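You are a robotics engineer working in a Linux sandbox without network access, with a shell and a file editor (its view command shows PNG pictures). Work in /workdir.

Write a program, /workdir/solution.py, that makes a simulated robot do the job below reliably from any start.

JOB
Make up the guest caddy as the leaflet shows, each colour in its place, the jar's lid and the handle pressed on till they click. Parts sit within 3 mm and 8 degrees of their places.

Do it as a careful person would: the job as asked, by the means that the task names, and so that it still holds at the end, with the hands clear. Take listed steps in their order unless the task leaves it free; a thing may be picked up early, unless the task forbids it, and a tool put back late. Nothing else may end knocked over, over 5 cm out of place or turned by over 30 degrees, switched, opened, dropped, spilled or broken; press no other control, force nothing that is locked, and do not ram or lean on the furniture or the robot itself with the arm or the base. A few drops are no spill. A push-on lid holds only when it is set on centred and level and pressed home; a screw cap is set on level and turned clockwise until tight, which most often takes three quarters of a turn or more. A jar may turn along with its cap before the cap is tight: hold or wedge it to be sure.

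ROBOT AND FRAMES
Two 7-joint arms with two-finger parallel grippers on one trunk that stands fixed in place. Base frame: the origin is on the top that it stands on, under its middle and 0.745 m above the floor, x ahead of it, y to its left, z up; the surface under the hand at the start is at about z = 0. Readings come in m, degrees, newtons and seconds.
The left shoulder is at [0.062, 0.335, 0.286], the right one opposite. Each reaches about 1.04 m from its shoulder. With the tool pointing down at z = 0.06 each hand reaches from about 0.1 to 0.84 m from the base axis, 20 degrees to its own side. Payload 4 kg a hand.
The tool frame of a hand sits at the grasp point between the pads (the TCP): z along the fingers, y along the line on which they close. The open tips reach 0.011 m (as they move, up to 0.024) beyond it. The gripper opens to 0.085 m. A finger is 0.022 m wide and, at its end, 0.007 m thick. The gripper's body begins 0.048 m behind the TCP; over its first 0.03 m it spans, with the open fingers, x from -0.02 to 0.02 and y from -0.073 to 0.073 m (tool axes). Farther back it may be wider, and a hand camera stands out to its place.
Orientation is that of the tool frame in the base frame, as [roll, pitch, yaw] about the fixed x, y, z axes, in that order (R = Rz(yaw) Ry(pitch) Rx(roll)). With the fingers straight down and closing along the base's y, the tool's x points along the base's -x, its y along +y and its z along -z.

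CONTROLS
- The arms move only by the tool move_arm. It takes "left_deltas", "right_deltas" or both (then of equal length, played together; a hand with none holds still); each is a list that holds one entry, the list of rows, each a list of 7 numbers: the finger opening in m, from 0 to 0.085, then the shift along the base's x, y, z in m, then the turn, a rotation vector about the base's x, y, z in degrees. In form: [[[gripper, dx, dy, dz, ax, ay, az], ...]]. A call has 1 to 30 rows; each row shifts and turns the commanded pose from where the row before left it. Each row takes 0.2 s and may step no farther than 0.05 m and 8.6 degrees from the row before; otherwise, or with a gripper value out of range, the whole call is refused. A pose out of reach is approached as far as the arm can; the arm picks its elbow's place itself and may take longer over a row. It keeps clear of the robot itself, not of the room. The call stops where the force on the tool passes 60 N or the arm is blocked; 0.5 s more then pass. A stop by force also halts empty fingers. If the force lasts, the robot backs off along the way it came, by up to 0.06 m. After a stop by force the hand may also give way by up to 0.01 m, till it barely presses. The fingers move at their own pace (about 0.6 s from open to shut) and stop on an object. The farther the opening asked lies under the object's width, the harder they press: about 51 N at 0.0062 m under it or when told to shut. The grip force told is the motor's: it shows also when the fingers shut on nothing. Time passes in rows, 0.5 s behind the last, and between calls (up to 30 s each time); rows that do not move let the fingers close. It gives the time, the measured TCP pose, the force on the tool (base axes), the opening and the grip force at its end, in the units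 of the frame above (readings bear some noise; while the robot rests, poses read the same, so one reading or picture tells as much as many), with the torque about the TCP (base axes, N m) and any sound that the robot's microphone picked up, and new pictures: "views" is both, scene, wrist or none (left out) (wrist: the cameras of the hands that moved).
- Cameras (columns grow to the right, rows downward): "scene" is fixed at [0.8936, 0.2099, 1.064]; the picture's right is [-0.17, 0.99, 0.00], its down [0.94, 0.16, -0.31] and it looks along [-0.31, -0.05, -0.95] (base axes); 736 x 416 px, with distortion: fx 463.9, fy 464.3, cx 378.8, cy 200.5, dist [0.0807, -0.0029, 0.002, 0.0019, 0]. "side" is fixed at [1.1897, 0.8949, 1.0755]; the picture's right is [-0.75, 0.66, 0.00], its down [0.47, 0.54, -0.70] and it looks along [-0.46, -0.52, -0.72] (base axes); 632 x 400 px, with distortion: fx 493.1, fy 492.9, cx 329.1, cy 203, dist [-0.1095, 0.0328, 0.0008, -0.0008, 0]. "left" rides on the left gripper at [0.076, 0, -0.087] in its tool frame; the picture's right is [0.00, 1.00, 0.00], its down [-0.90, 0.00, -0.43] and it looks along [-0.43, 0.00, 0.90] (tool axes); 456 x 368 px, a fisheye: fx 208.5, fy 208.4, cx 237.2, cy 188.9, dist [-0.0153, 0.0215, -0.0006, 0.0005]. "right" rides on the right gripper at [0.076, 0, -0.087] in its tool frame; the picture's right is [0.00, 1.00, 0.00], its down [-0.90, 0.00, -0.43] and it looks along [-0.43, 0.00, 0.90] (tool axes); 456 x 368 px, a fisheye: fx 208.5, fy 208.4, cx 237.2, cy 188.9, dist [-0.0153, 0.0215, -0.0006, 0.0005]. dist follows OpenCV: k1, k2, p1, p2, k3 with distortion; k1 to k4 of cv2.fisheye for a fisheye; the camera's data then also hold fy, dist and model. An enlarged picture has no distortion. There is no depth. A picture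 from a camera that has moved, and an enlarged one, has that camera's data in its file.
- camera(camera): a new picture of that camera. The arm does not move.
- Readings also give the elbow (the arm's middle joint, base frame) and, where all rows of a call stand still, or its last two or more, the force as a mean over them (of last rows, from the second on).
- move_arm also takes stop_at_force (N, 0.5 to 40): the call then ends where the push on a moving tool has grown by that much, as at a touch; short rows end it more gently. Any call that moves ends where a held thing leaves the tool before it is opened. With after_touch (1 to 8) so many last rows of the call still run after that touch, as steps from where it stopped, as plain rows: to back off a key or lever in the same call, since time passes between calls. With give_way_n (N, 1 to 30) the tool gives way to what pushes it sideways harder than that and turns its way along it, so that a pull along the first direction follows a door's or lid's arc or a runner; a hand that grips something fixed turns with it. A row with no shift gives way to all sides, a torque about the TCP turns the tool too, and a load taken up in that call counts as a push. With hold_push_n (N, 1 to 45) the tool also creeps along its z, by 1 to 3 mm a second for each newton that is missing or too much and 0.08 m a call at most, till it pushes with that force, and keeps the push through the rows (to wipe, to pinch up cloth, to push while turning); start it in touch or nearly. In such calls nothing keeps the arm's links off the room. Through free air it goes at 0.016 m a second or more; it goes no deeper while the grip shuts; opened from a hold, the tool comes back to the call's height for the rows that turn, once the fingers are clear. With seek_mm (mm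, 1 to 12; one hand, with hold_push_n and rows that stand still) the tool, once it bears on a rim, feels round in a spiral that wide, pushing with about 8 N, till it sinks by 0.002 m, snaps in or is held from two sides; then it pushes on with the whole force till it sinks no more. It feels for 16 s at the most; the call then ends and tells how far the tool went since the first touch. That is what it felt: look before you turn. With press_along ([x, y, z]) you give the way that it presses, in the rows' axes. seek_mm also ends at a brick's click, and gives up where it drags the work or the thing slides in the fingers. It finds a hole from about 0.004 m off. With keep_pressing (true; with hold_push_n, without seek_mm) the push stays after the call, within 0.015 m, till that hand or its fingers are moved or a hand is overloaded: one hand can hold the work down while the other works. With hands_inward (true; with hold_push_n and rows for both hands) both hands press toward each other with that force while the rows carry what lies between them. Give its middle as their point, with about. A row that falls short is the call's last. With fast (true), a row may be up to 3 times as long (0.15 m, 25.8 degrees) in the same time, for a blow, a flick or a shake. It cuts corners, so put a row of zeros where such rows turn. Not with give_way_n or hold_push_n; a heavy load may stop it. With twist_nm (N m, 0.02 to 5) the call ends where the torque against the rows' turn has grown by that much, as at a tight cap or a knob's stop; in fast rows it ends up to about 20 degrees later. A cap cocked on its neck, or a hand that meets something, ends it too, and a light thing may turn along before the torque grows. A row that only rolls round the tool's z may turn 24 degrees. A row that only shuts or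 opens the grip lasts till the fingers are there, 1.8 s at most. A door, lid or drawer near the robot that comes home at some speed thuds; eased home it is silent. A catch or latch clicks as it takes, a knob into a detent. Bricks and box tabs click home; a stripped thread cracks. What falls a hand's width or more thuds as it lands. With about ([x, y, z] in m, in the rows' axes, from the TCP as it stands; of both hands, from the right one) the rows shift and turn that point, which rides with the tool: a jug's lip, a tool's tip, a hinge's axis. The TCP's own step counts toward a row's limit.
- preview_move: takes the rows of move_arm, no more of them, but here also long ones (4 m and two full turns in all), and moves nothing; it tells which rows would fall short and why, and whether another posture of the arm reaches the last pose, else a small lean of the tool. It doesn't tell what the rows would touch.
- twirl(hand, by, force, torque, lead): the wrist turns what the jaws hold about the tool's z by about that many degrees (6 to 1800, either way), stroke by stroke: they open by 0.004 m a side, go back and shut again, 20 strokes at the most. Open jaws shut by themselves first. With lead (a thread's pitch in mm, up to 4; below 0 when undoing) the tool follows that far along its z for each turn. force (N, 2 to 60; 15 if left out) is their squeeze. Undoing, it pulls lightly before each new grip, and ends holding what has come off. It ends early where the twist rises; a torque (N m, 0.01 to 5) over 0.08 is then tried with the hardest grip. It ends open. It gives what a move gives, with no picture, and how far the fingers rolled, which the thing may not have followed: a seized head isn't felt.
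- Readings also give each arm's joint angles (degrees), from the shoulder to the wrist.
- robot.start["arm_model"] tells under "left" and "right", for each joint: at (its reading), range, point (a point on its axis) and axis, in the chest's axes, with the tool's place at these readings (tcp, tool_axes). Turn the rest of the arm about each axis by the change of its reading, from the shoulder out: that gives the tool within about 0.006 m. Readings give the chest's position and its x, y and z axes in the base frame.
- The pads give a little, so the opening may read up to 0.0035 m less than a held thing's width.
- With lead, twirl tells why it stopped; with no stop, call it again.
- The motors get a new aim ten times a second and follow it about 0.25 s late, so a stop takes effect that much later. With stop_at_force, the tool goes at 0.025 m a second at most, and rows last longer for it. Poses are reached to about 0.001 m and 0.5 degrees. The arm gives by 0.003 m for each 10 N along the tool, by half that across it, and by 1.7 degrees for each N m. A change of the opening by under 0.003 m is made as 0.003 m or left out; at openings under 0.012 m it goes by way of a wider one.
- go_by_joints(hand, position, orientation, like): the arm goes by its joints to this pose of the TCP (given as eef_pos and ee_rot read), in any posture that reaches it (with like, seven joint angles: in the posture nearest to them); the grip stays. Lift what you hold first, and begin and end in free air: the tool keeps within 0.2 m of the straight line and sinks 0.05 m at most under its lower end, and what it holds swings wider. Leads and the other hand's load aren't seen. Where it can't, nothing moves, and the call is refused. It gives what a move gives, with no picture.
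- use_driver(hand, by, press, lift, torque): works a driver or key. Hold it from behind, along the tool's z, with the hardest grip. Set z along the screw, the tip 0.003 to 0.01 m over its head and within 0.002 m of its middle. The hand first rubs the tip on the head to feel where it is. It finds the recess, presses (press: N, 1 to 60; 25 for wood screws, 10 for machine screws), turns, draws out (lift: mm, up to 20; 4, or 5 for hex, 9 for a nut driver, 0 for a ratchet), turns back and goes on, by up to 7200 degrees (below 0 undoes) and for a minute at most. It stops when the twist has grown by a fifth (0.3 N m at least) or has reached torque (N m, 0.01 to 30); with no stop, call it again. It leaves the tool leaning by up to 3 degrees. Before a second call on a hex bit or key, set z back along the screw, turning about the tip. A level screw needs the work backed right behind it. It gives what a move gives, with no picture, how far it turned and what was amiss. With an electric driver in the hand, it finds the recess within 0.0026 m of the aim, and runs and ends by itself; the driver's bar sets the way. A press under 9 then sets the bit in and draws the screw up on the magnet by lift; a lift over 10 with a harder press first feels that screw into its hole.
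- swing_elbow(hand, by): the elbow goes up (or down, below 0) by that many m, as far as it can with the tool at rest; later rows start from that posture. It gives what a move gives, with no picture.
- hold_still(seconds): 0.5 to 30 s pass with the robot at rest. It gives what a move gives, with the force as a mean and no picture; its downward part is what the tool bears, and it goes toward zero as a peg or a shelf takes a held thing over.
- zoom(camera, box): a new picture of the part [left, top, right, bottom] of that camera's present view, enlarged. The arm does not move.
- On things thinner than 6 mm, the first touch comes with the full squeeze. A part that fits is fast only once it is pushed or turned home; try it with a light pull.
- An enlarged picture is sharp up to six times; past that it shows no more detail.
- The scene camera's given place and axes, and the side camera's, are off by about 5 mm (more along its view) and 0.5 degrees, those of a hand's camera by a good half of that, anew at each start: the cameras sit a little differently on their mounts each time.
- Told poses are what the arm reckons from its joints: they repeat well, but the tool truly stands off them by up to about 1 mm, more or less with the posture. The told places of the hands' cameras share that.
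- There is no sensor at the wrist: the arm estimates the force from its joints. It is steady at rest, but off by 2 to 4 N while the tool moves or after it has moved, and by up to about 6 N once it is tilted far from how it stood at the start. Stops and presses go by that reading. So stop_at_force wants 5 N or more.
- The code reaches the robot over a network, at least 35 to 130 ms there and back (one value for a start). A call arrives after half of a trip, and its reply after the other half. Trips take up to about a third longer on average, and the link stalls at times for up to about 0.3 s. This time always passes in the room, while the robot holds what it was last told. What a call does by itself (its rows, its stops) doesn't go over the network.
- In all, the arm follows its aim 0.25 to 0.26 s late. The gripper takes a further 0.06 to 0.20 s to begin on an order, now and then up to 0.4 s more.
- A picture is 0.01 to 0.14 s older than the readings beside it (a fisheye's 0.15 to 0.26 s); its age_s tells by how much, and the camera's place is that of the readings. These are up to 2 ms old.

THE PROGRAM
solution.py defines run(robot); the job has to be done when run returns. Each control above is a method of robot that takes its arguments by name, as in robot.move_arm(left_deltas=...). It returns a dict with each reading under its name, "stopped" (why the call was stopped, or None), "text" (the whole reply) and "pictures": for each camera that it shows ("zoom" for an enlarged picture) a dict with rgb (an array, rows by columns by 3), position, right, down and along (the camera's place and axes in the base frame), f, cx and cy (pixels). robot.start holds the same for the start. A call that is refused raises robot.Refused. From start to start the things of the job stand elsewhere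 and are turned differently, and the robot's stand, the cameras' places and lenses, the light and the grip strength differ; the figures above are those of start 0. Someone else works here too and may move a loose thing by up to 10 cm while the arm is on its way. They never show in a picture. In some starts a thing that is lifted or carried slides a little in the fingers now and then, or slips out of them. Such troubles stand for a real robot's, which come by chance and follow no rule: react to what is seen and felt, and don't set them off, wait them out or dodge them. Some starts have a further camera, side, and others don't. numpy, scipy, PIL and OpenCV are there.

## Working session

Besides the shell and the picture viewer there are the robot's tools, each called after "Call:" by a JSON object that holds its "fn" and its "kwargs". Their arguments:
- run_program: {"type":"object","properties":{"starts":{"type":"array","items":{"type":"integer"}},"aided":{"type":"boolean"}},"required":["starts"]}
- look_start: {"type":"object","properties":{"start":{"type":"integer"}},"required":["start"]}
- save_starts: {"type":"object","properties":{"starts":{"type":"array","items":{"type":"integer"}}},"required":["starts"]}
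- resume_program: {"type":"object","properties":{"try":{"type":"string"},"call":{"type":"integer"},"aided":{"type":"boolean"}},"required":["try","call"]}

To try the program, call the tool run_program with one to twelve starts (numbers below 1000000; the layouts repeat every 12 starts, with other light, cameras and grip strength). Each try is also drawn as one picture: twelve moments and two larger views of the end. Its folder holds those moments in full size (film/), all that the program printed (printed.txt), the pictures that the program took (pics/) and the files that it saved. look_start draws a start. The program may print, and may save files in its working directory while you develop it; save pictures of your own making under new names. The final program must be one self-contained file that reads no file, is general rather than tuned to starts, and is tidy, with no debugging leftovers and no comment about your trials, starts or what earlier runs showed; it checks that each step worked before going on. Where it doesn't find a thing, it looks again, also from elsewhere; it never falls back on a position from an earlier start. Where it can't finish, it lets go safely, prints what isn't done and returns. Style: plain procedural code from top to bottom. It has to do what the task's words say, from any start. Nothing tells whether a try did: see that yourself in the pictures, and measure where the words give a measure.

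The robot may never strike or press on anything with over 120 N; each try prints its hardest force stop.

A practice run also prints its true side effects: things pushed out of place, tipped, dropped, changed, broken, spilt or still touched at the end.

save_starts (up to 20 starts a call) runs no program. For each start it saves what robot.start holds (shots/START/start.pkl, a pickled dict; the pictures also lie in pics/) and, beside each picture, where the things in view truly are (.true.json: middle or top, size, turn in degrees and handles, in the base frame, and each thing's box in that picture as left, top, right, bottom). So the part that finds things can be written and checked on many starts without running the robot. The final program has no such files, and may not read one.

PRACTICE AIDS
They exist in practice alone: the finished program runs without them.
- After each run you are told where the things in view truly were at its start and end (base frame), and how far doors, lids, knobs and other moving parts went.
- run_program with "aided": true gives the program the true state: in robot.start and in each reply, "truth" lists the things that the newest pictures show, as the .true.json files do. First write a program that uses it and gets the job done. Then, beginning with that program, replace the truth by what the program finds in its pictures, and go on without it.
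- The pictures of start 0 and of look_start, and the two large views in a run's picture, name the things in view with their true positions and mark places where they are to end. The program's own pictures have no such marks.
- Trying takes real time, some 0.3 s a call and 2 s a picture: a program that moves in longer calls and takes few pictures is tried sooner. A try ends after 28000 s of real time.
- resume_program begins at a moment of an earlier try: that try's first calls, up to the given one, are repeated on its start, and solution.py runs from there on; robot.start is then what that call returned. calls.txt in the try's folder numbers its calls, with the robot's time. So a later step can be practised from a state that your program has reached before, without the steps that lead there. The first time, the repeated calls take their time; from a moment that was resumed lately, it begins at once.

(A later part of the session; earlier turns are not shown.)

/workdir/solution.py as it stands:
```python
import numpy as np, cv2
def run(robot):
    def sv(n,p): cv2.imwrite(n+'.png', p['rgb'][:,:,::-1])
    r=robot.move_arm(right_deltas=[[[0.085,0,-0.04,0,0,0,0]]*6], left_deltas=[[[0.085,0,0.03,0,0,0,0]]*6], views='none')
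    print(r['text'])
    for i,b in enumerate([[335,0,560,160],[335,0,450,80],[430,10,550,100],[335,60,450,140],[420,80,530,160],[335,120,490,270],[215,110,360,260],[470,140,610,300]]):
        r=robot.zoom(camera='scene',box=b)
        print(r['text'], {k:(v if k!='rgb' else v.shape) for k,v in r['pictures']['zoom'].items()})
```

Call:
{"fn": "run_program", "kwargs": {"starts": [0], "aided": true}}

```text
start 0: the program ran to its end; ended at 4 s after 9 calls; force stops 0; side effects: none; picture: runs/002_start0/film.png
truly, at the start (base frame, m): long divider middle [0.668, 0.21, 0.029], turned 90.0 degrees; short divider middle [0.605, -0.045, 0.029], turned 90.0 degrees; short divider middle [0.605, 0.465, 0.029], turned 90.0 degrees; bottle block middle [0.437, 0.005, 0.034], turned 90.0 degrees; bottle block middle [0.437, 0.415, 0.034], turned 90.0 degrees; toothbrush block middle [0.437, -0.095, 0.034], turned 90.0 degrees; soap dish middle [0.667, -0.11, 0.034], turned 174.0 degrees; lavender soap middle [0.665, -0.03, 0.023], turned 90.0 degrees; travel shampoo bottle middle [0.562, -0.194, 0.054], turned 146.0 degrees; travel conditioner bottle middle [0.688, 0.553, 0.054], turned 137.0 degrees; travel body wash bottle middle [0.644, -0.179, 0.054], turned -74.0 degrees; travel lotion bottle middle [0.492, -0.188, 0.054], turned -65.0 degrees; travel toothbrush middle [0.428, 0.554, 0.076], turned 90.0 degrees; travel toothbrush middle [0.478, 0.602, 0.076], turned 90.0 degrees; bath cap carton middle [0.437, 0.502, 0.047], turned 90.0 degrees; nail kit carton middle [0.522, 0.406, 0.047], turned 90.0 degrees
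truly, at the end (base frame, m): long divider middle [0.668, 0.21, 0.029], turned 90.0 degrees; short divider middle [0.605, -0.045, 0.029], turned 90.0 degrees; short divider middle [0.605, 0.465, 0.029], turned 90.0 degrees; bottle block middle [0.437, 0.005, 0.034], turned 90.0 degrees; bottle block middle [0.437, 0.415, 0.034], turned 90.0 degrees; toothbrush block middle [0.437, -0.095, 0.034], turned 90.0 degrees; soap dish middle [0.667, -0.11, 0.034], turned 174.0 degrees; lavender soap middle [0.665, -0.03, 0.023], turned 90.0 degrees; travel shampoo bottle middle [0.562, -0.194, 0.054], turned 146.0 degrees; travel conditioner bottle middle [0.688, 0.553, 0.054], turned 137.0 degrees; travel body wash bottle middle [0.644, -0.179, 0.054], turned -74.0 degrees; travel lotion bottle middle [0.492, -0.188, 0.054], turned -65.0 degrees; travel toothbrush middle [0.428, 0.554, 0.076], turned 90.0 degrees; travel toothbrush middle [0.478, 0.602, 0.076], turned 90.0 degrees; bath cap carton middle [0.437, 0.502, 0.047], turned 90.0 degrees; nail kit carton middle [0.522, 0.406, 0.047], turned 90.0 degrees
 0.2856]
chest axes: [[1.0, 0.0, 0.0], [0.0, 1.0, 0.0], [0.0, 0.0, 1.0]]
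2.64 times; it has an f, cx and cy of its own {'position': array([0.8936, 0.2099, 1.064 ]), 'right': array([-0.1702,  0.9854,  0.    ]), 'down': array([ 0.9368,  0.1618, -0.3102]), 'along': array([-0.3057, -0.0528, -0.9507]), 'f': 1222.8, 'cx': 190.1, 'cy': 521.5, 'age_s': 0.086, 'rgb': (416, 736, 3)}
5.31 times; it has an f, cx and cy of its own {'position': array([0.8936, 0.2099, 1.064 ]), 'right': array([-0.1702,  0.9854,  0.    ]), 'down': array([ 0.9368,  0.1618, -0.3102]), 'along': array([-0.3057, -0.0528, -0.9507]), 'f': 2464.7, 'cx': 296.2, 'cy': 1051.7, 'age_s': 0.103, 'rgb': (416, 736, 3)}
4.68 times; it has an f, cx and cy of its own {'position': array([0.8936, 0.2099, 1.064 ]), 'right': array([-0.1702,  0.9854,  0.    ]), 'down': array([ 0.9368,  0.1618, -0.3102]), 'along': array([-0.3057, -0.0528, -0.9507]), 'f': 2170.2, 'cx': -144.3, 'cy': 879.7, 'age_s': 0.119, 'rgb': (416, 736, 3)}
5.25 times; it has an f, cx and cy of its own {'position': array([0.8936, 0.2099, 1.064 ]), 'right': array([-0.1702,  0.9854,  0.    ]), 'down': array([ 0.9368,  0.1618, -0.3102]), 'along': array([-0.3057, -0.0528, -0.9507]), 'f': 2434.2, 'cx': 296.7, 'cy': 732.4, 'age_s': 0.079, 'rgb': (416, 736, 3)}
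5.23 times; it has an f, cx and cy of its own {'position': array([0.8936, 0.2099, 1.064 ]), 'right': array([-0.1702,  0.9854,  0.    ]), 'down': array([ 0.9368,  0.1618, -0.3102]), 'along': array([-0.3057, -0.0528, -0.9507]), 'f': 2424.2, 'cx': -130.1, 'cy': 626.1, 'age_s': 0.076, 'rgb': (416, 736, 3)}
2.78 times; it has an f, cx and cy of its own {'position': array([0.8936, 0.2099, 1.064 ]), 'right': array([-0.1702,  0.9854,  0.    ]), 'down': array([ 0.9368,  0.1618, -0.3102]), 'along': array([-0.3057, -0.0528, -0.9507]), 'f': 1291.0, 'cx': 275.0, 'cy': 223.3, 'age_s': 0.072, 'rgb': (416, 736, 3)}
2.78 times; it has an f, cx and cy of its own {'position': array([0.8936, 0.2099, 1.064 ]), 'right': array([-0.1702,  0.9854,  0.    ]), 'down': array([ 0.9368,  0.1618, -0.3102]), 'along': array([-0.3057, -0.0528, -0.9507]), 'f': 1290.2, 'cx': 620.1, 'cy': 250.9, 'age_s': 0.089, 'rgb': (416, 736, 3)}
2.62 times; it has an f, cx and cy of its own {'position': array([0.8936, 0.2099, 1.064 ]), 'right': array([-0.1702,  0.9854,  0.    ]), 'down': array([ 0.9368,  0.1618, -0.3102]), 'along': array([-0.3057, -0.0528, -0.9507]), 'f': 1215.8, 'cx': -47.1, 'cy': 157.7, 'age_s': 0.105, 'rgb': (416, 736, 3)}
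```

```bash
cd /workdir; ls -R runs/002_start0; cat runs/002_start0/calls.txt; head -40 runs/002_start0/printed.txt
```

```text
runs/002_start0:
calls.txt
film
film.png
pics
printed.txt
solution.py

runs/002_start0/film:
00_0s.png
01_0s.png
02_0s.png
03_0s.png
04_0s.png
05_0s.png
06_4s.png
07_4s.png
08_4s.png
09_4s.png
10_4s.png
11_4s.png

runs/002_start0/pics:
000_left.json
000_left.png
000_right.json
000_right.png
000_scene.json
000_scene.png
000_side.json
000_side.png
002_zoom.json
002_zoom.png
003_zoom.json
003_zoom.png
004_zoom.json
004_zoom.png
005_zoom.json
005_zoom.png
006_zoom.json
006_zoom.png
007_zoom.json
007_zoom.png
008_zoom.json
008_zoom.png
009_zoom.json
009_zoom.png
1 2.5 s move_arm
2 2.7 s zoom
3 2.8 s zoom
4 3.0 s zoom
5 3.1 s zoom
6 3.3 s zoom
7 3.4 s zoom
8 3.6 s zoom
9 3.7 s zoom
time: 2.5
left_eef_pos: [0.4259, 0.6427, 0.2952]
left_ee_rot: [180.0, 0.0, 179.9]
left_force: [0.7, -2.7, 0.3]
left_torque: [0.46, 0.24, 0.13]
left_width: 0.0851
left_finger_force: 0.0
left_joint angles: [-9.0, 30.2, 53.5, 78.9, -24.1, 82.7, -118.3]
left_elbow: [0.2721, 0.3711, 0.6471]
right_eef_pos: [0.3753, -0.2043, 0.3597]
right_ee_rot: [-180.0, 0.0, 180.0]
right_force: [-0.8, -0.3, 0.1]
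right_torque: [0.07, -0.1, 0.2]
right_width: 0.0851
right_finger_force: 0.1
right_joint angles: [28.3, 3.5, 7.3, 93.1, -0.4, 83.4, 159.1]
right_elbow: [0.0861, -0.322, 0.7059]
left joints allow a turn about the tool's z of: [320.0, -80.0]
right joints allow a turn about the tool's z of: [330.0, -10.0]
chest position: [0.0001, 0.0001, 0.2856]
chest axes: [[1.0, 0.0, 0.0], [0.0, 1.0, 0.0], [0.0, 0.0, 1.0]]
2.64 times; it has an f, cx and cy of its own {'position': array([0.8936, 0.2099, 1.064 ]), 'right': array([-0.1702,  0.9854,  0.    ]), 'down': array([ 0.9368,  0.1618, -0.3102]), 'along': array([-0.3057, -0.0528, -0.9507]), 'f': 1222.8, 'cx': 190.1, 'cy': 521.5, 'age_s': 0.086, 'rgb': (416, 736, 3)}
5.31 times; it has an f, cx and cy of its own {'position': array([0.8936, 0.2099, 1.064 ]), 'right': array([-0.1702,  0.9854,  0.    ]), 'down': array([ 0.9368,  0.1618, -0.3102]), 'along': array([-0.3057, -0.0528, -0.9507]), 'f': 2464.7, 'cx': 296.2, 'cy': 1051.7, 'age_s': 0.103, 'rgb': (416, 736, 3)}
4.68 times; it has an f, cx and cy of its own {'position': array([0.8936, 0.2099, 1.064 ]), 'right': array([-0.1702,  0.9854,  0.    ]), 'down': array([ 0.9368,  0.1618, -0.3102]), 'along': array([-0.3057, -0.0528, -0.9507]), 'f': 2170.2, 'cx': -144.3, 'cy': 879.7, 'age_s': 0.119, 'rgb': (416, 736, 3)}
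5.25 times; it has an f, cx and cy of its own {'position': array([0.8936, 0.2099, 1.064 ]), 'right': array([-0.1702,  0.9854,  0.    ]), 'down': array([ 0.9368,  0.1618, -0.3102]), 'along': array([-0.3057, -0.0528, -0.9507]), 'f': 2434.2, 'cx': 296.7, 'cy': 732.4, 'age_s': 0.079, 'rgb': (416, 736, 3)}
5.23 times; it has an f, cx and cy of its own {'position': array([0.8936, 0.2099, 1.064 ]), 'right': array([-0.1702,  0.9854,  0.    ]), 'down': array([ 0.9368,  0.1618, -0.3102]), 'along': array([-0.3057, -0.0528, -0.9507]), 'f': 2424.2, 'cx': -130.1, 'cy': 626.1, 'age_s': 0.076, 'rgb': (416, 736, 3)}
2.78 times; it has an f, cx and cy of its own {'position': array([0.8936, 0.2099, 1.064 ]), 'right': array([-0.1702,  0.9854,  0.    ]), 'down': array([ 0.9368,  0.1618, -0.3102]), 'along': array([-0.3057, -0.0528, -0.9507]), 'f': 1291.0, 'cx': 275.0, 'cy': 223.3, 'age_s': 0.072, 'rgb': (416, 736, 3)}
2.78 times; it has an f, cx and cy of its own {'position': array([0.8936, 0.2099, 1.064 ]), 'right': array([-0.1702,  0.9854,  0.    ]), 'down': array([ 0.9368,  0.1618, -0.3102]), 'along': array([-0.3057, -0.0528, -0.9507]), 'f': 1290.2, 'cx': 620.1, 'cy': 250.9, 'age_s': 0.089, 'rgb': (416, 736, 3)}
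2.62 times; it has an f, cx and cy of its own {'position': array([0.8936, 0.2099, 1.064 ]), 'right': array([-0.1702,  0.9854,  0.    ]), 'down': array([ 0.9368,  0.1618, -0.3102]), 'along': array([-0.3057, -0.0528, -0.9507]), 'f': 1215.8, 'cx': -47.1, 'cy': 157.7, 'age_s': 0.105, 'rgb': (416, 736, 3)}
```

```bash
cd /workdir; python3 -c "
import cv2, numpy as np
L=lambda i: cv2.imread(f'runs/002_start0/pics/{i:03d}_zoom.png')
cv2.imwrite('dev/a.png', np.vstack([np.hstack([L(3),L(4)]),np.hstack([L(5),L(6)])]))
cv2.imwrite('dev/b.png', np.vstack([np.hstack([L(2),L(7)]),np.hstack([L(8),L(9)])]))
"
```

```text
(no output)
```

View /workdir/dev/a.png

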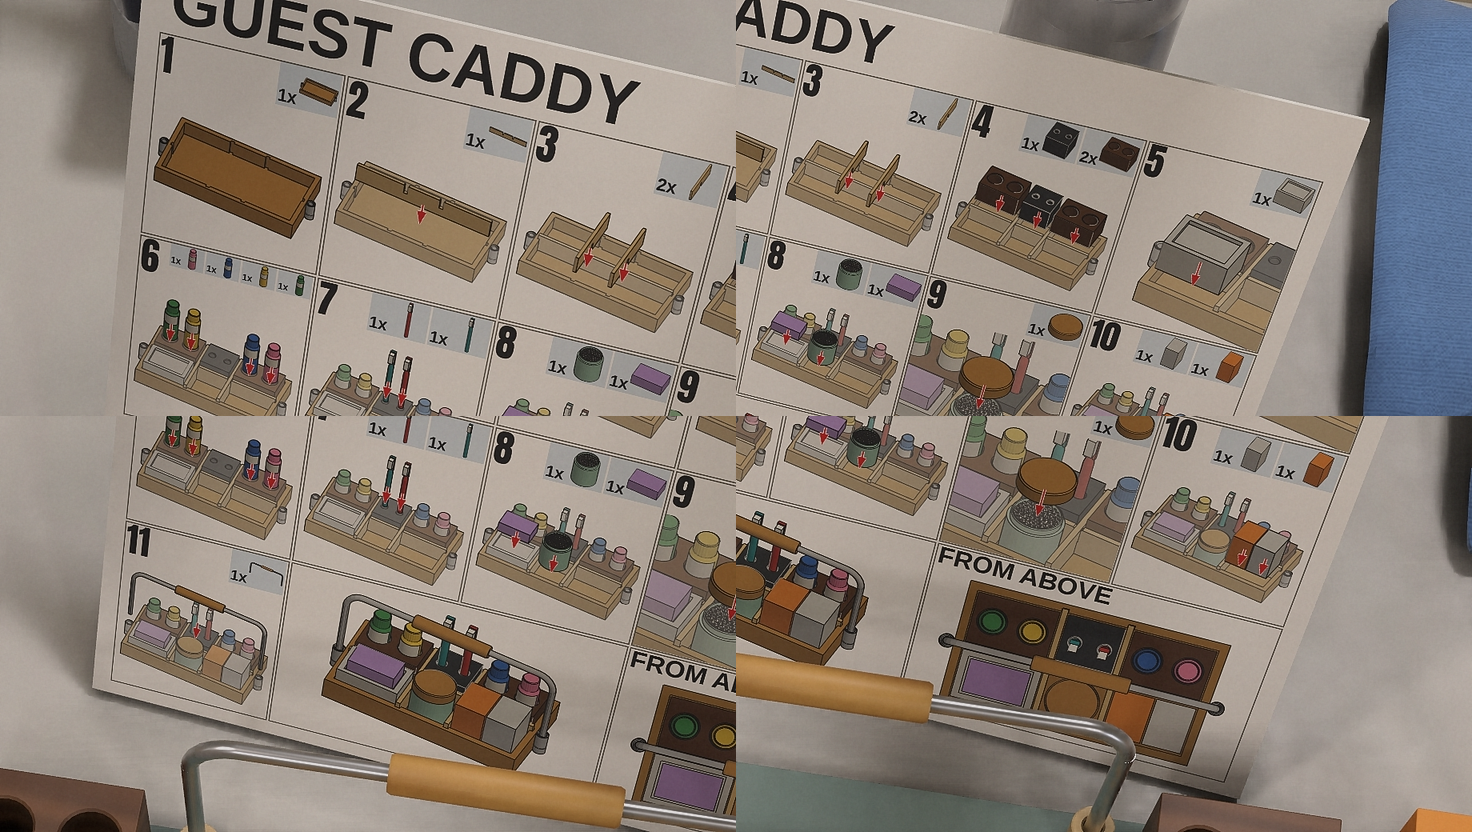

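View /workdir/dev/b.png

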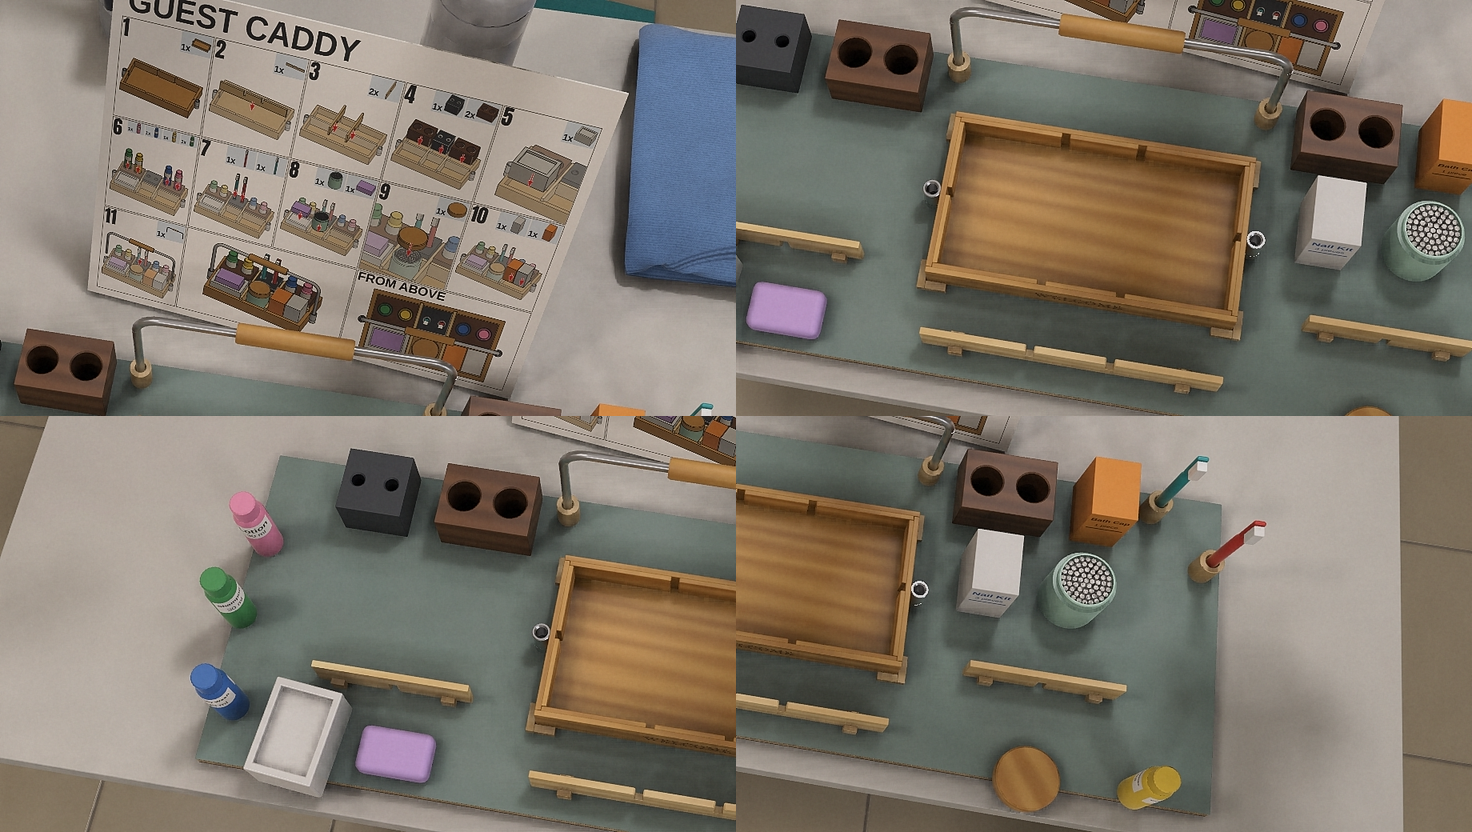

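View /workdir/runs/002_start0/film.png

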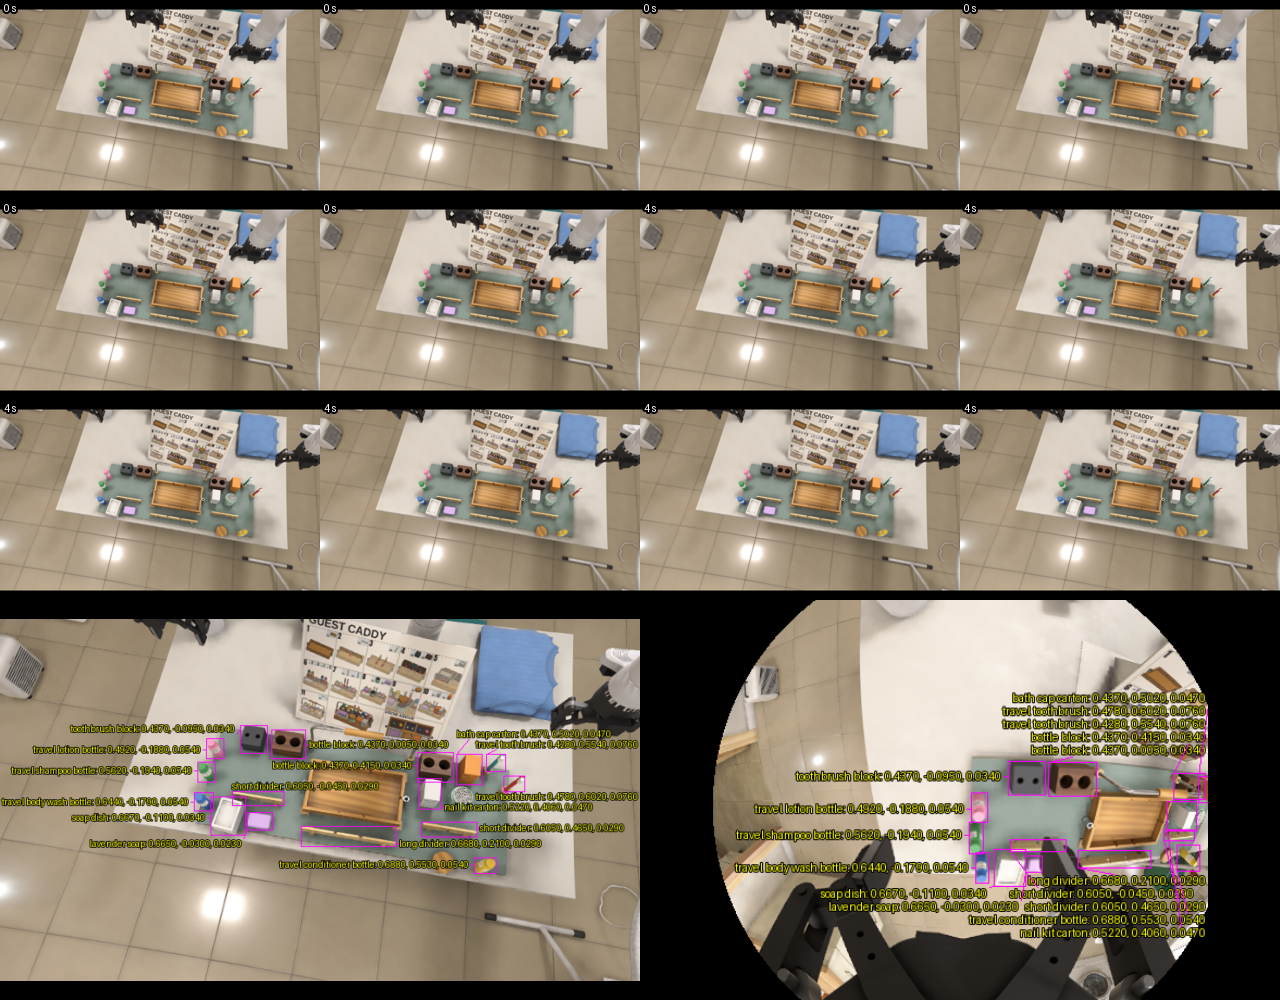

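Call:
{"fn": "save_starts", "kwargs": {"starts": [12,13,14,15,16,17,18,19,20,21,22,23,24,25,26,27,28,29,30,33]}}

```text
shots/12: start.pkl, pics/000_scene.true.json, pics/000_right.true.json, pics/000_left.true.json, pics/000_side.true.json
shots/13: start.pkl, pics/000_scene.true.json, pics/000_right.true.json, pics/000_left.true.json, pics/000_side.true.json
shots/14: start.pkl, pics/000_scene.true.json, pics/000_right.true.json, pics/000_left.true.json, pics/000_side.true.json
shots/15: start.pkl, pics/000_scene.true.json, pics/000_right.true.json, pics/000_left.true.json, pics/000_side.true.json
shots/16: start.pkl, pics/000_scene.true.json, pics/000_right.true.json, pics/000_left.true.json, pics/000_side.true.json
shots/17: start.pkl, pics/000_scene.true.json, pics/000_right.true.json, pics/000_left.true.json, pics/000_side.true.json
shots/18: start.pkl, pics/000_scene.true.json, pics/000_right.true.json, pics/000_left.true.json, pics/000_side.true.json
shots/19: start.pkl, pics/000_scene.true.json, pics/000_right.true.json, pics/000_left.true.json, pics/000_side.true.json
shots/20: start.pkl, pics/000_scene.true.json, pics/000_right.true.json, pics/000_left.true.json, pics/000_side.true.json
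shots/21: start.pkl, pics/000_scene.true.json, pics/000_right.true.json, pics/000_left.true.json, pics/000_side.true.json
shots/22: start.pkl, pics/000_scene.true.json, pics/000_right.true.json, pics/000_left.true.json, pics/000_side.true.json
shots/23: start.pkl, pics/000_scene.true.json, pics/000_right.true.json, pics/000_left.true.json, pics/000_side.true.json
shots/24: start.pkl, pics/000_scene.true.json, pics/000_right.true.json, pics/000_left.true.json, pics/000_side.true.json
shots/25: start.pkl, pics/000_scene.true.json, pics/000_right.true.json, pics/000_left.true.json, pics/000_side.true.json
shots/26: start.pkl, pics/000_scene.true.json, pics/000_right.true.json, pics/000_left.true.json, pics/000_side.true.json
shots/27: start.pkl, pics/000_scene.true.json, pics/000_right.true.json, pics/000_left.true.json, pics/000_side.true.json
shots/28: start.pkl, pics/000_scene.true.json, pics/000_right.true.json, pics/000_left.true.json, pics/000_side.true.json
shots/29: start.pkl, pics/000_scene.true.json, pics/000_right.true.json, pics/000_left.true.json, pics/000_side.true.json
shots/30: start.pkl, pics/000_scene.true.json, pics/000_right.true.json, pics/000_left.true.json, pics/000_side.true.json
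shots/33: start.pkl, pics/000_scene.true.json, pics/000_right.true.json, pics/000_left.true.json, pics/000_side.true.json
```

```bash
cd /workdir; python3 -c "
import json,glob,pickle
def T(s):
    T={}
    for f in sorted(glob.glob(f'shots/{s}/pics/*.true.json')):
        for t in json.load(open(f))['things']:
            T[(t['name'],tuple(t['centre']),t['yaw'])]=t
    return T
for s in list(range(12,31))+[33]:
    a,b=T(s),T(s%12)
    d=pickle.load(open(f'/workdir/shots/{s}/start.pkl','rb'))
    print(s,len(set(a)^set(b)), sorted(set(a)-set(b))[:3], d['left_eef_pos'],d['right_eef_pos'],d['pictures']['scene']['position'], d['pictures']['scene']['f'],d['pictures']['left']['f'],d['pictures']['right']['cx'],d['pictures']['left']['rgb'].shape)
"
python3 -c "
import cv2, numpy as np
ims=[np.hstack([cv2.imread(f'shots/{s}/pics/000_{c}.png') for c in ['left','right']]) for s in [1,2,3,5,6,9,14,21]]
cv2.imwrite('dev/b.png', np.vstack([np.hstack(ims[i:i+2]) for i in range(0,8,2)]))
"
```

```text
12 0 [] [0.4401, 0.6104, 0.3051] [0.3766, -0.0041, 0.2645] [0.7853 0.1671 1.0999] 507.2 208.5 237.2 (368, 456, 3)
13 0 [] [0.4741, 0.5463, 0.2626] [0.4989, -0.3346, 0.263] [0.959  0.1311 1.101 ] 567.0 208.5 237.2 (368, 456, 3)
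14 0 [] [0.4841, 0.3977, 0.3039] [0.4484, -0.1009, 0.2893] [ 0.6911 -0.3201  1.4053] 541.5 208.5 237.2 (368, 456, 3)
15 0 [] [0.4366, 0.4836, 0.3081] [0.3765, 0.0095, 0.3062] [0.7846 0.2445 1.083 ] 485.3 208.5 237.2 (368, 456, 3)
16 0 [] [0.4071, 0.6327, 0.3046] [0.499, -0.3359, 0.2443] [0.9564 0.1741 1.135 ] 567.0 208.5 237.2 (368, 456, 3)
17 0 [] [0.3755, 0.2654, 0.3334] [0.4324, -0.1559, 0.2592] [ 0.8536 -0.3876  1.3234] 567.0 208.5 237.2 (368, 456, 3)
18 0 [] [0.4241, 0.3396, 0.2592] [0.453, -0.0802, 0.3464] [0.4776 0.2505 1.0397] 363.4 208.5 237.2 (368, 456, 3)
19 0 [] [0.3812, 0.5539, 0.3377] [0.3715, 0.0617, 0.3204] [0.6961 0.2689 1.0977] 435.1 208.5 237.2 (368, 456, 3)
20 0 [] [0.4552, 0.5989, 0.2622] [0.3758, 0.0178, 0.293] [0.9707 0.2686 1.0503] 510.6 208.5 237.2 (368, 456, 3)
21 0 [] [0.4406, 0.4458, 0.2638] [0.4993, -0.3358, 0.2446] [0.8156 0.4407 1.0612] 428.4 208.5 237.2 (368, 456, 3)
22 0 [] [0.3642, 0.4569, 0.3309] [0.3711, 0.0606, 0.3188] [0.7605 0.2649 1.0957] 461.4 208.5 237.2 (368, 456, 3)
23 0 [] [0.3732, 0.4391, 0.3538] [0.3763, -0.0032, 0.3372] [0.8761 0.3553 1.0739] 481.3 208.5 237.2 (368, 456, 3)
24 0 [] [0.4663, 0.5222, 0.3218] [0.3754, -0.0025, 0.2694] [ 0.7801 -0.0942  1.0436] 323.7 208.5 237.2 (368, 456, 3)
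25 0 [] [0.4322, 0.6211, 0.2819] [0.499, -0.3354, 0.2445] [0.9296 0.3076 1.1064] 552.6 208.5 237.2 (368, 456, 3)
26 0 [] [0.3946, 0.2358, 0.2968] [0.4497, -0.0955, 0.2565] [ 0.8022 -0.2897  1.386 ] 567.0 208.5 237.2 (368, 456, 3)
27 0 [] [0.3948, 0.4314, 0.2962] [0.3763, 0.0048, 0.2955] [0.8002 0.0598 1.0677] 373.1 208.5 237.2 (368, 456, 3)
28 0 [] [0.4248, 0.4609, 0.2544] [0.4995, -0.3353, 0.2544] [0.9822 0.1529 1.0791] 562.6 208.5 237.2 (368, 456, 3)
29 0 [] [0.4793, 0.2561, 0.2864] [0.5348, -0.0959, 0.2667] [0.523  0.0647 1.0729] 360.4 208.5 237.2 (368, 456, 3)
30 0 [] [0.4503, 0.3048, 0.3574] [0.3756, -0.0183, 0.2536] [ 0.5054 -0.239   1.0537] 388.4 208.5 237.2 (368, 456, 3)
33 0 [] [0.4771, 0.5122, 0.3443] [0.4985, -0.3351, 0.2442] [0.8453 0.2031 1.1028] 517.5 208.5 237.2 (368, 456, 3)
```

View /workdir/dev/b.png

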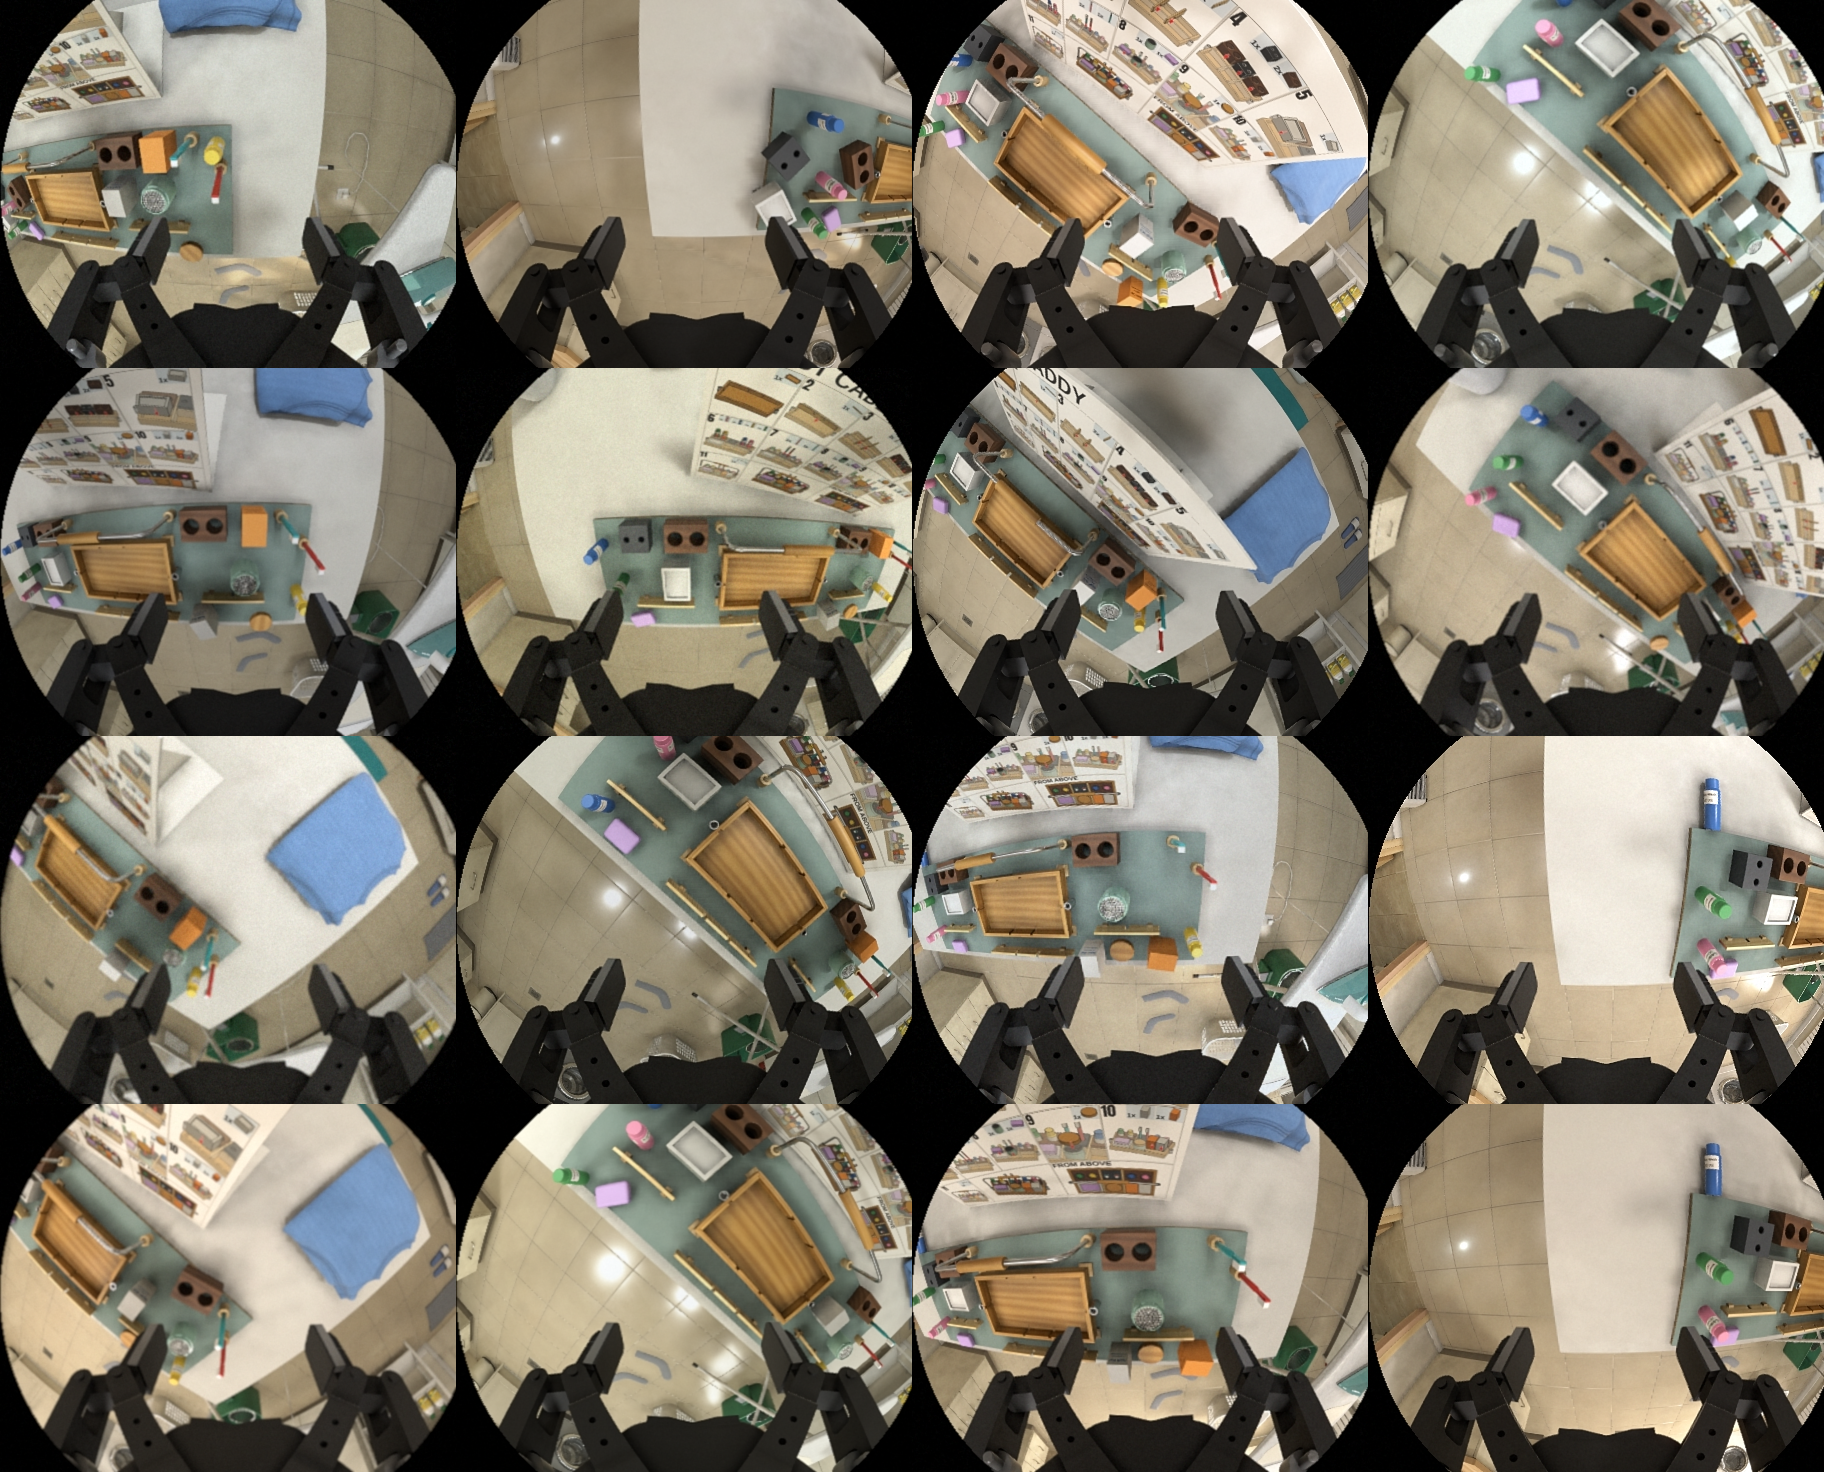

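```bash
cd /workdir; cat > dev/base.py <<'E'
import numpy as np, cv2, pickle, os, time
from scipy.spatial.transform import Rotation as Rot
S={}
LOG=[]
def down(yaw):
    return Rot.from_euler('z',yaw,degrees=True).as_matrix()@np.diag([-1.,1,-1])
def pose(h):
    r=S['r']; return np.array(r[h+'_eef_pos']), Rot.from_euler('xyz',r[h+'_ee_rot'],degrees=True).as_matrix()
def goto(robot,h,p,R,g=None,step=0.04,hold=0,**kw):
    p0,R0=pose(h)
    if g is not None: S[h+'g']=g
    g=S.get(h+'g',0.085)
    d=np.array(p)-p0; w=Rot.from_matrix(R@R0.T).as_rotvec(degrees=True)
    n=int(max(1,np.ceil(np.linalg.norm(d)/step),np.ceil(np.linalg.norm(w)/8)))
    rows=[[g,*(d/n),*(w/n)]]*n+[[g,0,0,0,0,0,0]]*hold
    rows=[[float(x) for x in r] for r in rows]
    for i in range(0,len(rows),30):
        S['r']=robot.move_arm(**{h+'_deltas':[rows[i:i+30]]},views='none',**kw)
    p1,R1=pose(h)
    r=S['r']
    print(h,'goto',np.round(p,4),'err',np.round((p1-p)*1e3,1),np.round(Rot.from_matrix(R1@R.T).as_rotvec(degrees=True),2),'F',r[h+'_force'],'w',r[h+'_width'],r[h+'_finger_force'],r['stopped'],'t',r['time'],r[h+'_joint angles'])
    return r
def shot(robot,cam,box=None,tag=''):
    r=robot.camera(camera=cam) if box is None else robot.zoom(camera=cam,box=[float(b) for b in box])
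    p=dict(r['pictures'][cam if box is None else 'zoom'])
    p['cam']=cam;p['tag']=tag;p['box']=box;p['read']={k:v for k,v in r.items() if k not in('pictures',)}
    LOG.append(p); return p
def dump():
    pickle.dump(LOG,open('log.pkl','wb'))
E
cat dev/base.py > solution.py; cat >> solution.py <<'E'
def run(robot):
    S['r']=robot.start
    print(os.getcwd(), os.path.exists('/workdir/dev/base.py'))
    try:
        goto(robot,'right',[0.45,-0.25,0.3],down(0))
        goto(robot,'left',[0.55,0.40,0.3],down(0))
        goto(robot,'left',[0.58,0.21,0.2],down(0))
        for i in range(3): goto(robot,'left',[0.58,0.21,0.2],down(0))
        p=shot(robot,'left')
        for b in ([120,90,348,274],[180,140,294,232],[20,120,134,212],[0,0,456,368],[160,250,274,342]):
            p=shot(robot,'left',b); print(p['read']['text'][-200:],{k:v for k,v in p.items() if k not in('rgb','read')})
        r=robot.hold_still(seconds=1); print(r['text'], r.keys())
        S['r']=r
        for d in [0.0003,0.0003,0.0003,-0.0003,-0.0003,0.001,-0.001,0,0]:
            r=robot.move_arm(left_deltas=[[[0.085,d,d,d,0,0,0]]],views='none'); print(d,r['left_eef_pos'],r['left_ee_rot'],r['left_force'],r['time'])
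        S['r']=r
        r=robot.preview_move(left_deltas=[[[0.085,0,-0.3,-0.1,0,0,90]]]); print(r)
        for g in [0.07,0.058,0.04,0.027,0.012,0.006,0.0]:
            goto(robot,'left',[0.58,0.21,0.2],down(0),g,hold=3)
            shot(robot,'left',tag=f'g{g}')
    finally: dump()
E
```

```text
(no output)
```

Call:
{"fn": "run_program", "kwargs": {"starts": [10]}}

```text
start 10: the program ran to its end; ended at 29 s after 37 calls; force stops 0; side effects: none; picture: runs/004_start10/film.png
truly, at the start (base frame, m): long divider middle [0.668, 0.21, 0.029], turned 90.0 degrees; short divider middle [0.605, -0.045, 0.029], turned 90.0 degrees; short divider middle [0.605, 0.465, 0.029], turned 90.0 degrees; bottle block middle [0.437, 0.005, 0.034], turned 90.0 degrees; bottle block middle [0.437, 0.415, 0.034], turned 90.0 degrees; toothbrush block middle [0.437, -0.095, 0.034], turned 90.0 degrees; soap dish middle [0.522, -0.005, 0.034], turned 90.0 degrees; lavender soap middle [0.687, -0.092, 0.023], turned 106.0 degrees; travel shampoo bottle middle [0.553, -0.162, 0.054], turned -78.0 degrees; travel conditioner bottle middle [0.681, 0.546, 0.054], turned -112.0 degrees; travel body wash bottle middle [0.437, -0.172, 0.054], turned 90.0 degrees; travel lotion bottle middle [0.525, -0.095, 0.054], turned 90.0 degrees; travel toothbrush middle [0.428, 0.554, 0.076], turned 90.0 degrees; travel toothbrush middle [0.478, 0.602, 0.076], turned 90.0 degrees; bath cap carton middle [0.437, 0.502, 0.047], turned 90.0 degrees; nail kit carton middle [0.522, 0.406, 0.047], turned 90.0 degrees
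truly, at the end (base frame, m): long divider middle [0.668, 0.21, 0.029], turned 90.0 degrees; short divider middle [0.605, -0.045, 0.029], turned 90.0 degrees; short divider middle [0.605, 0.465, 0.029], turned 90.0 degrees; bottle block middle [0.437, 0.005, 0.034], turned 90.0 degrees; bottle block middle [0.437, 0.415, 0.034], turned 90.0 degrees; toothbrush block middle [0.437, -0.095, 0.034], turned 90.0 degrees; soap dish middle [0.522, -0.005, 0.034], turned 90.0 degrees; lavender soap middle [0.687, -0.092, 0.023], turned 106.0 degrees; travel shampoo bottle middle [0.553, -0.162, 0.054], turned -78.0 degrees; travel conditioner bottle middle [0.681, 0.546, 0.054], turned -112.0 degrees; travel body wash bottle middle [0.437, -0.172, 0.054], turned 90.0 degrees; travel lotion bottle middle [0.525, -0.095, 0.054], turned 90.0 degrees; travel toothbrush middle [0.428, 0.554, 0.076], turned 90.0 degrees; travel toothbrush middle [0.478, 0.602, 0.076], turned 90.0 degrees; bath cap carton middle [0.437, 0.502, 0.047], turned 90.0 degrees; nail kit carton middle [0.522, 0.406, 0.047], turned 90.0 degrees
] dict_keys(['stopped', 'text', 'time', 'left_eef_pos', 'left_ee_rot', 'left_force', 'left_mean force', 'left_torque', 'left_width', 'left_finger_force', 'left_joint angles', 'left_elbow', 'right_eef_pos', 'right_ee_rot', 'right_force', 'right_mean force', 'right_torque', 'right_width', 'right_finger_force', 'right_joint angles', 'right_elbow', 'chest position', 'chest axes', 'pictures'])
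0.0003 [0.5805, 0.21, 0.2002] [-180.0, 0.0, 180.0] [0.9, -2.7, -0.7] 12.1
0.0003 [0.5806, 0.21, 0.2011] [-180.0, 0.0, 180.0] [1.1, -3.1, -1.3] 12.9
0.0003 [0.5809, 0.2109, 0.2014] [-180.0, 0.0, 180.0] [0.4, -3.9, -1.4] 13.6
-0.0003 [0.5808, 0.21, 0.2012] [-180.0, 0.0, 180.0] [-1.0, -2.8, -1.1] 14.5
-0.0003 [0.5807, 0.2098, 0.2] [-180.0, 0.0, 180.0] [0.2, -2.4, -0.4] 15.2
0.001 [0.5815, 0.2111, 0.2014] [-180.0, 0.0, 180.0] [0.9, -1.9, -1.9] 16.0
-0.001 [0.5806, 0.2095, 0.201] [-180.0, 0.0, 180.0] [1.8, -1.6, -1.7] 16.7
0 [0.5806, 0.2096, 0.2007] [-180.0, 0.0, 180.0] [1.8, -1.5, -1.9] 17.4
0 [0.5806, 0.2095, 0.2008] [-180.0, 0.0, 180.0] [1.8, -1.5, -1.8] 18.2
{'stopped': None, 'text': 'left hand would fall short: row 1 (row 1: joint 6, 7 at its end (1 is at the shoulder); short by 0.239 m and 68.0 degrees; another posture of the arm reaches the last pose)', 'left hand would fall short': 'row 1 (row 1: joint 6, 7 at its end (1 is at the shoulder); short by 0.239 m and 68.0 degrees; another posture of the arm reaches the last pose)', 'pictures': {}}
left goto [0.58 0.21 0.2 ] err [-0.2 -0.1 -0.1] [-0.  -0.   0.5] F [2.1, -2.7, -2.0] w 0.0703 0.1 None t 19.6 [35.9, 39.4, 42.0, 78.3, -26.5, 72.3, -172.9]
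left goto [0.58 0.21 0.2 ] err [0.1 0.7 0.1] [0. 0. 0.] F [1.5, -1.3, -0.9] w 0.0583 0.1 None t 20.9 [35.8, 39.4, 41.9, 78.3, -26.4, 72.2, -172.4]
left goto [0.58 0.21 0.2 ] err [-0.4 -0.2 -0.2] [0. 0. 0.] F [1.1, -1.2, 0.2] w 0.0404 0.0 None t 22.7 [35.9, 39.4, 41.9, 78.3, -26.5, 72.2, -172.5]
left goto [0.58 0.21 0.2 ] err [-0.4 -0.2 -0.2] [0. 0. 0.] F [1.1, -1.2, 0.2] w 0.0271 0.1 None t 24.3 [35.9, 39.4, 41.9, 78.3, -26.5, 72.2, -172.5]
left goto [0.58 0.21 0.2 ] err [1.  0.7 0. ] [0. 0. 0.] F [1.2, -0.9, -0.8] w 0.0124 0.1 None t 25.9 [35.7, 39.5, 41.9, 78.0, -26.5, 72.3, -172.4]
left goto [0.58 0.21 0.2 ] err [ 0.  -0.2  0.1] [0. 0. 0.] F [-0.7, -0.5, 0.4] w 0.0067 0.1 None t 27.3 [35.9, 39.4, 41.9, 78.3, -26.5, 72.2, -172.5]
left goto [0.58 0.21 0.2 ] err [ 0.  -0.2  0. ] [0. 0. 0.] F [-0.6, -0.5, 0.5] w 0.0 26.9 None t 28.9 [35.9, 39.4, 41.9, 78.3, -26.5, 72.2, -172.5]
```

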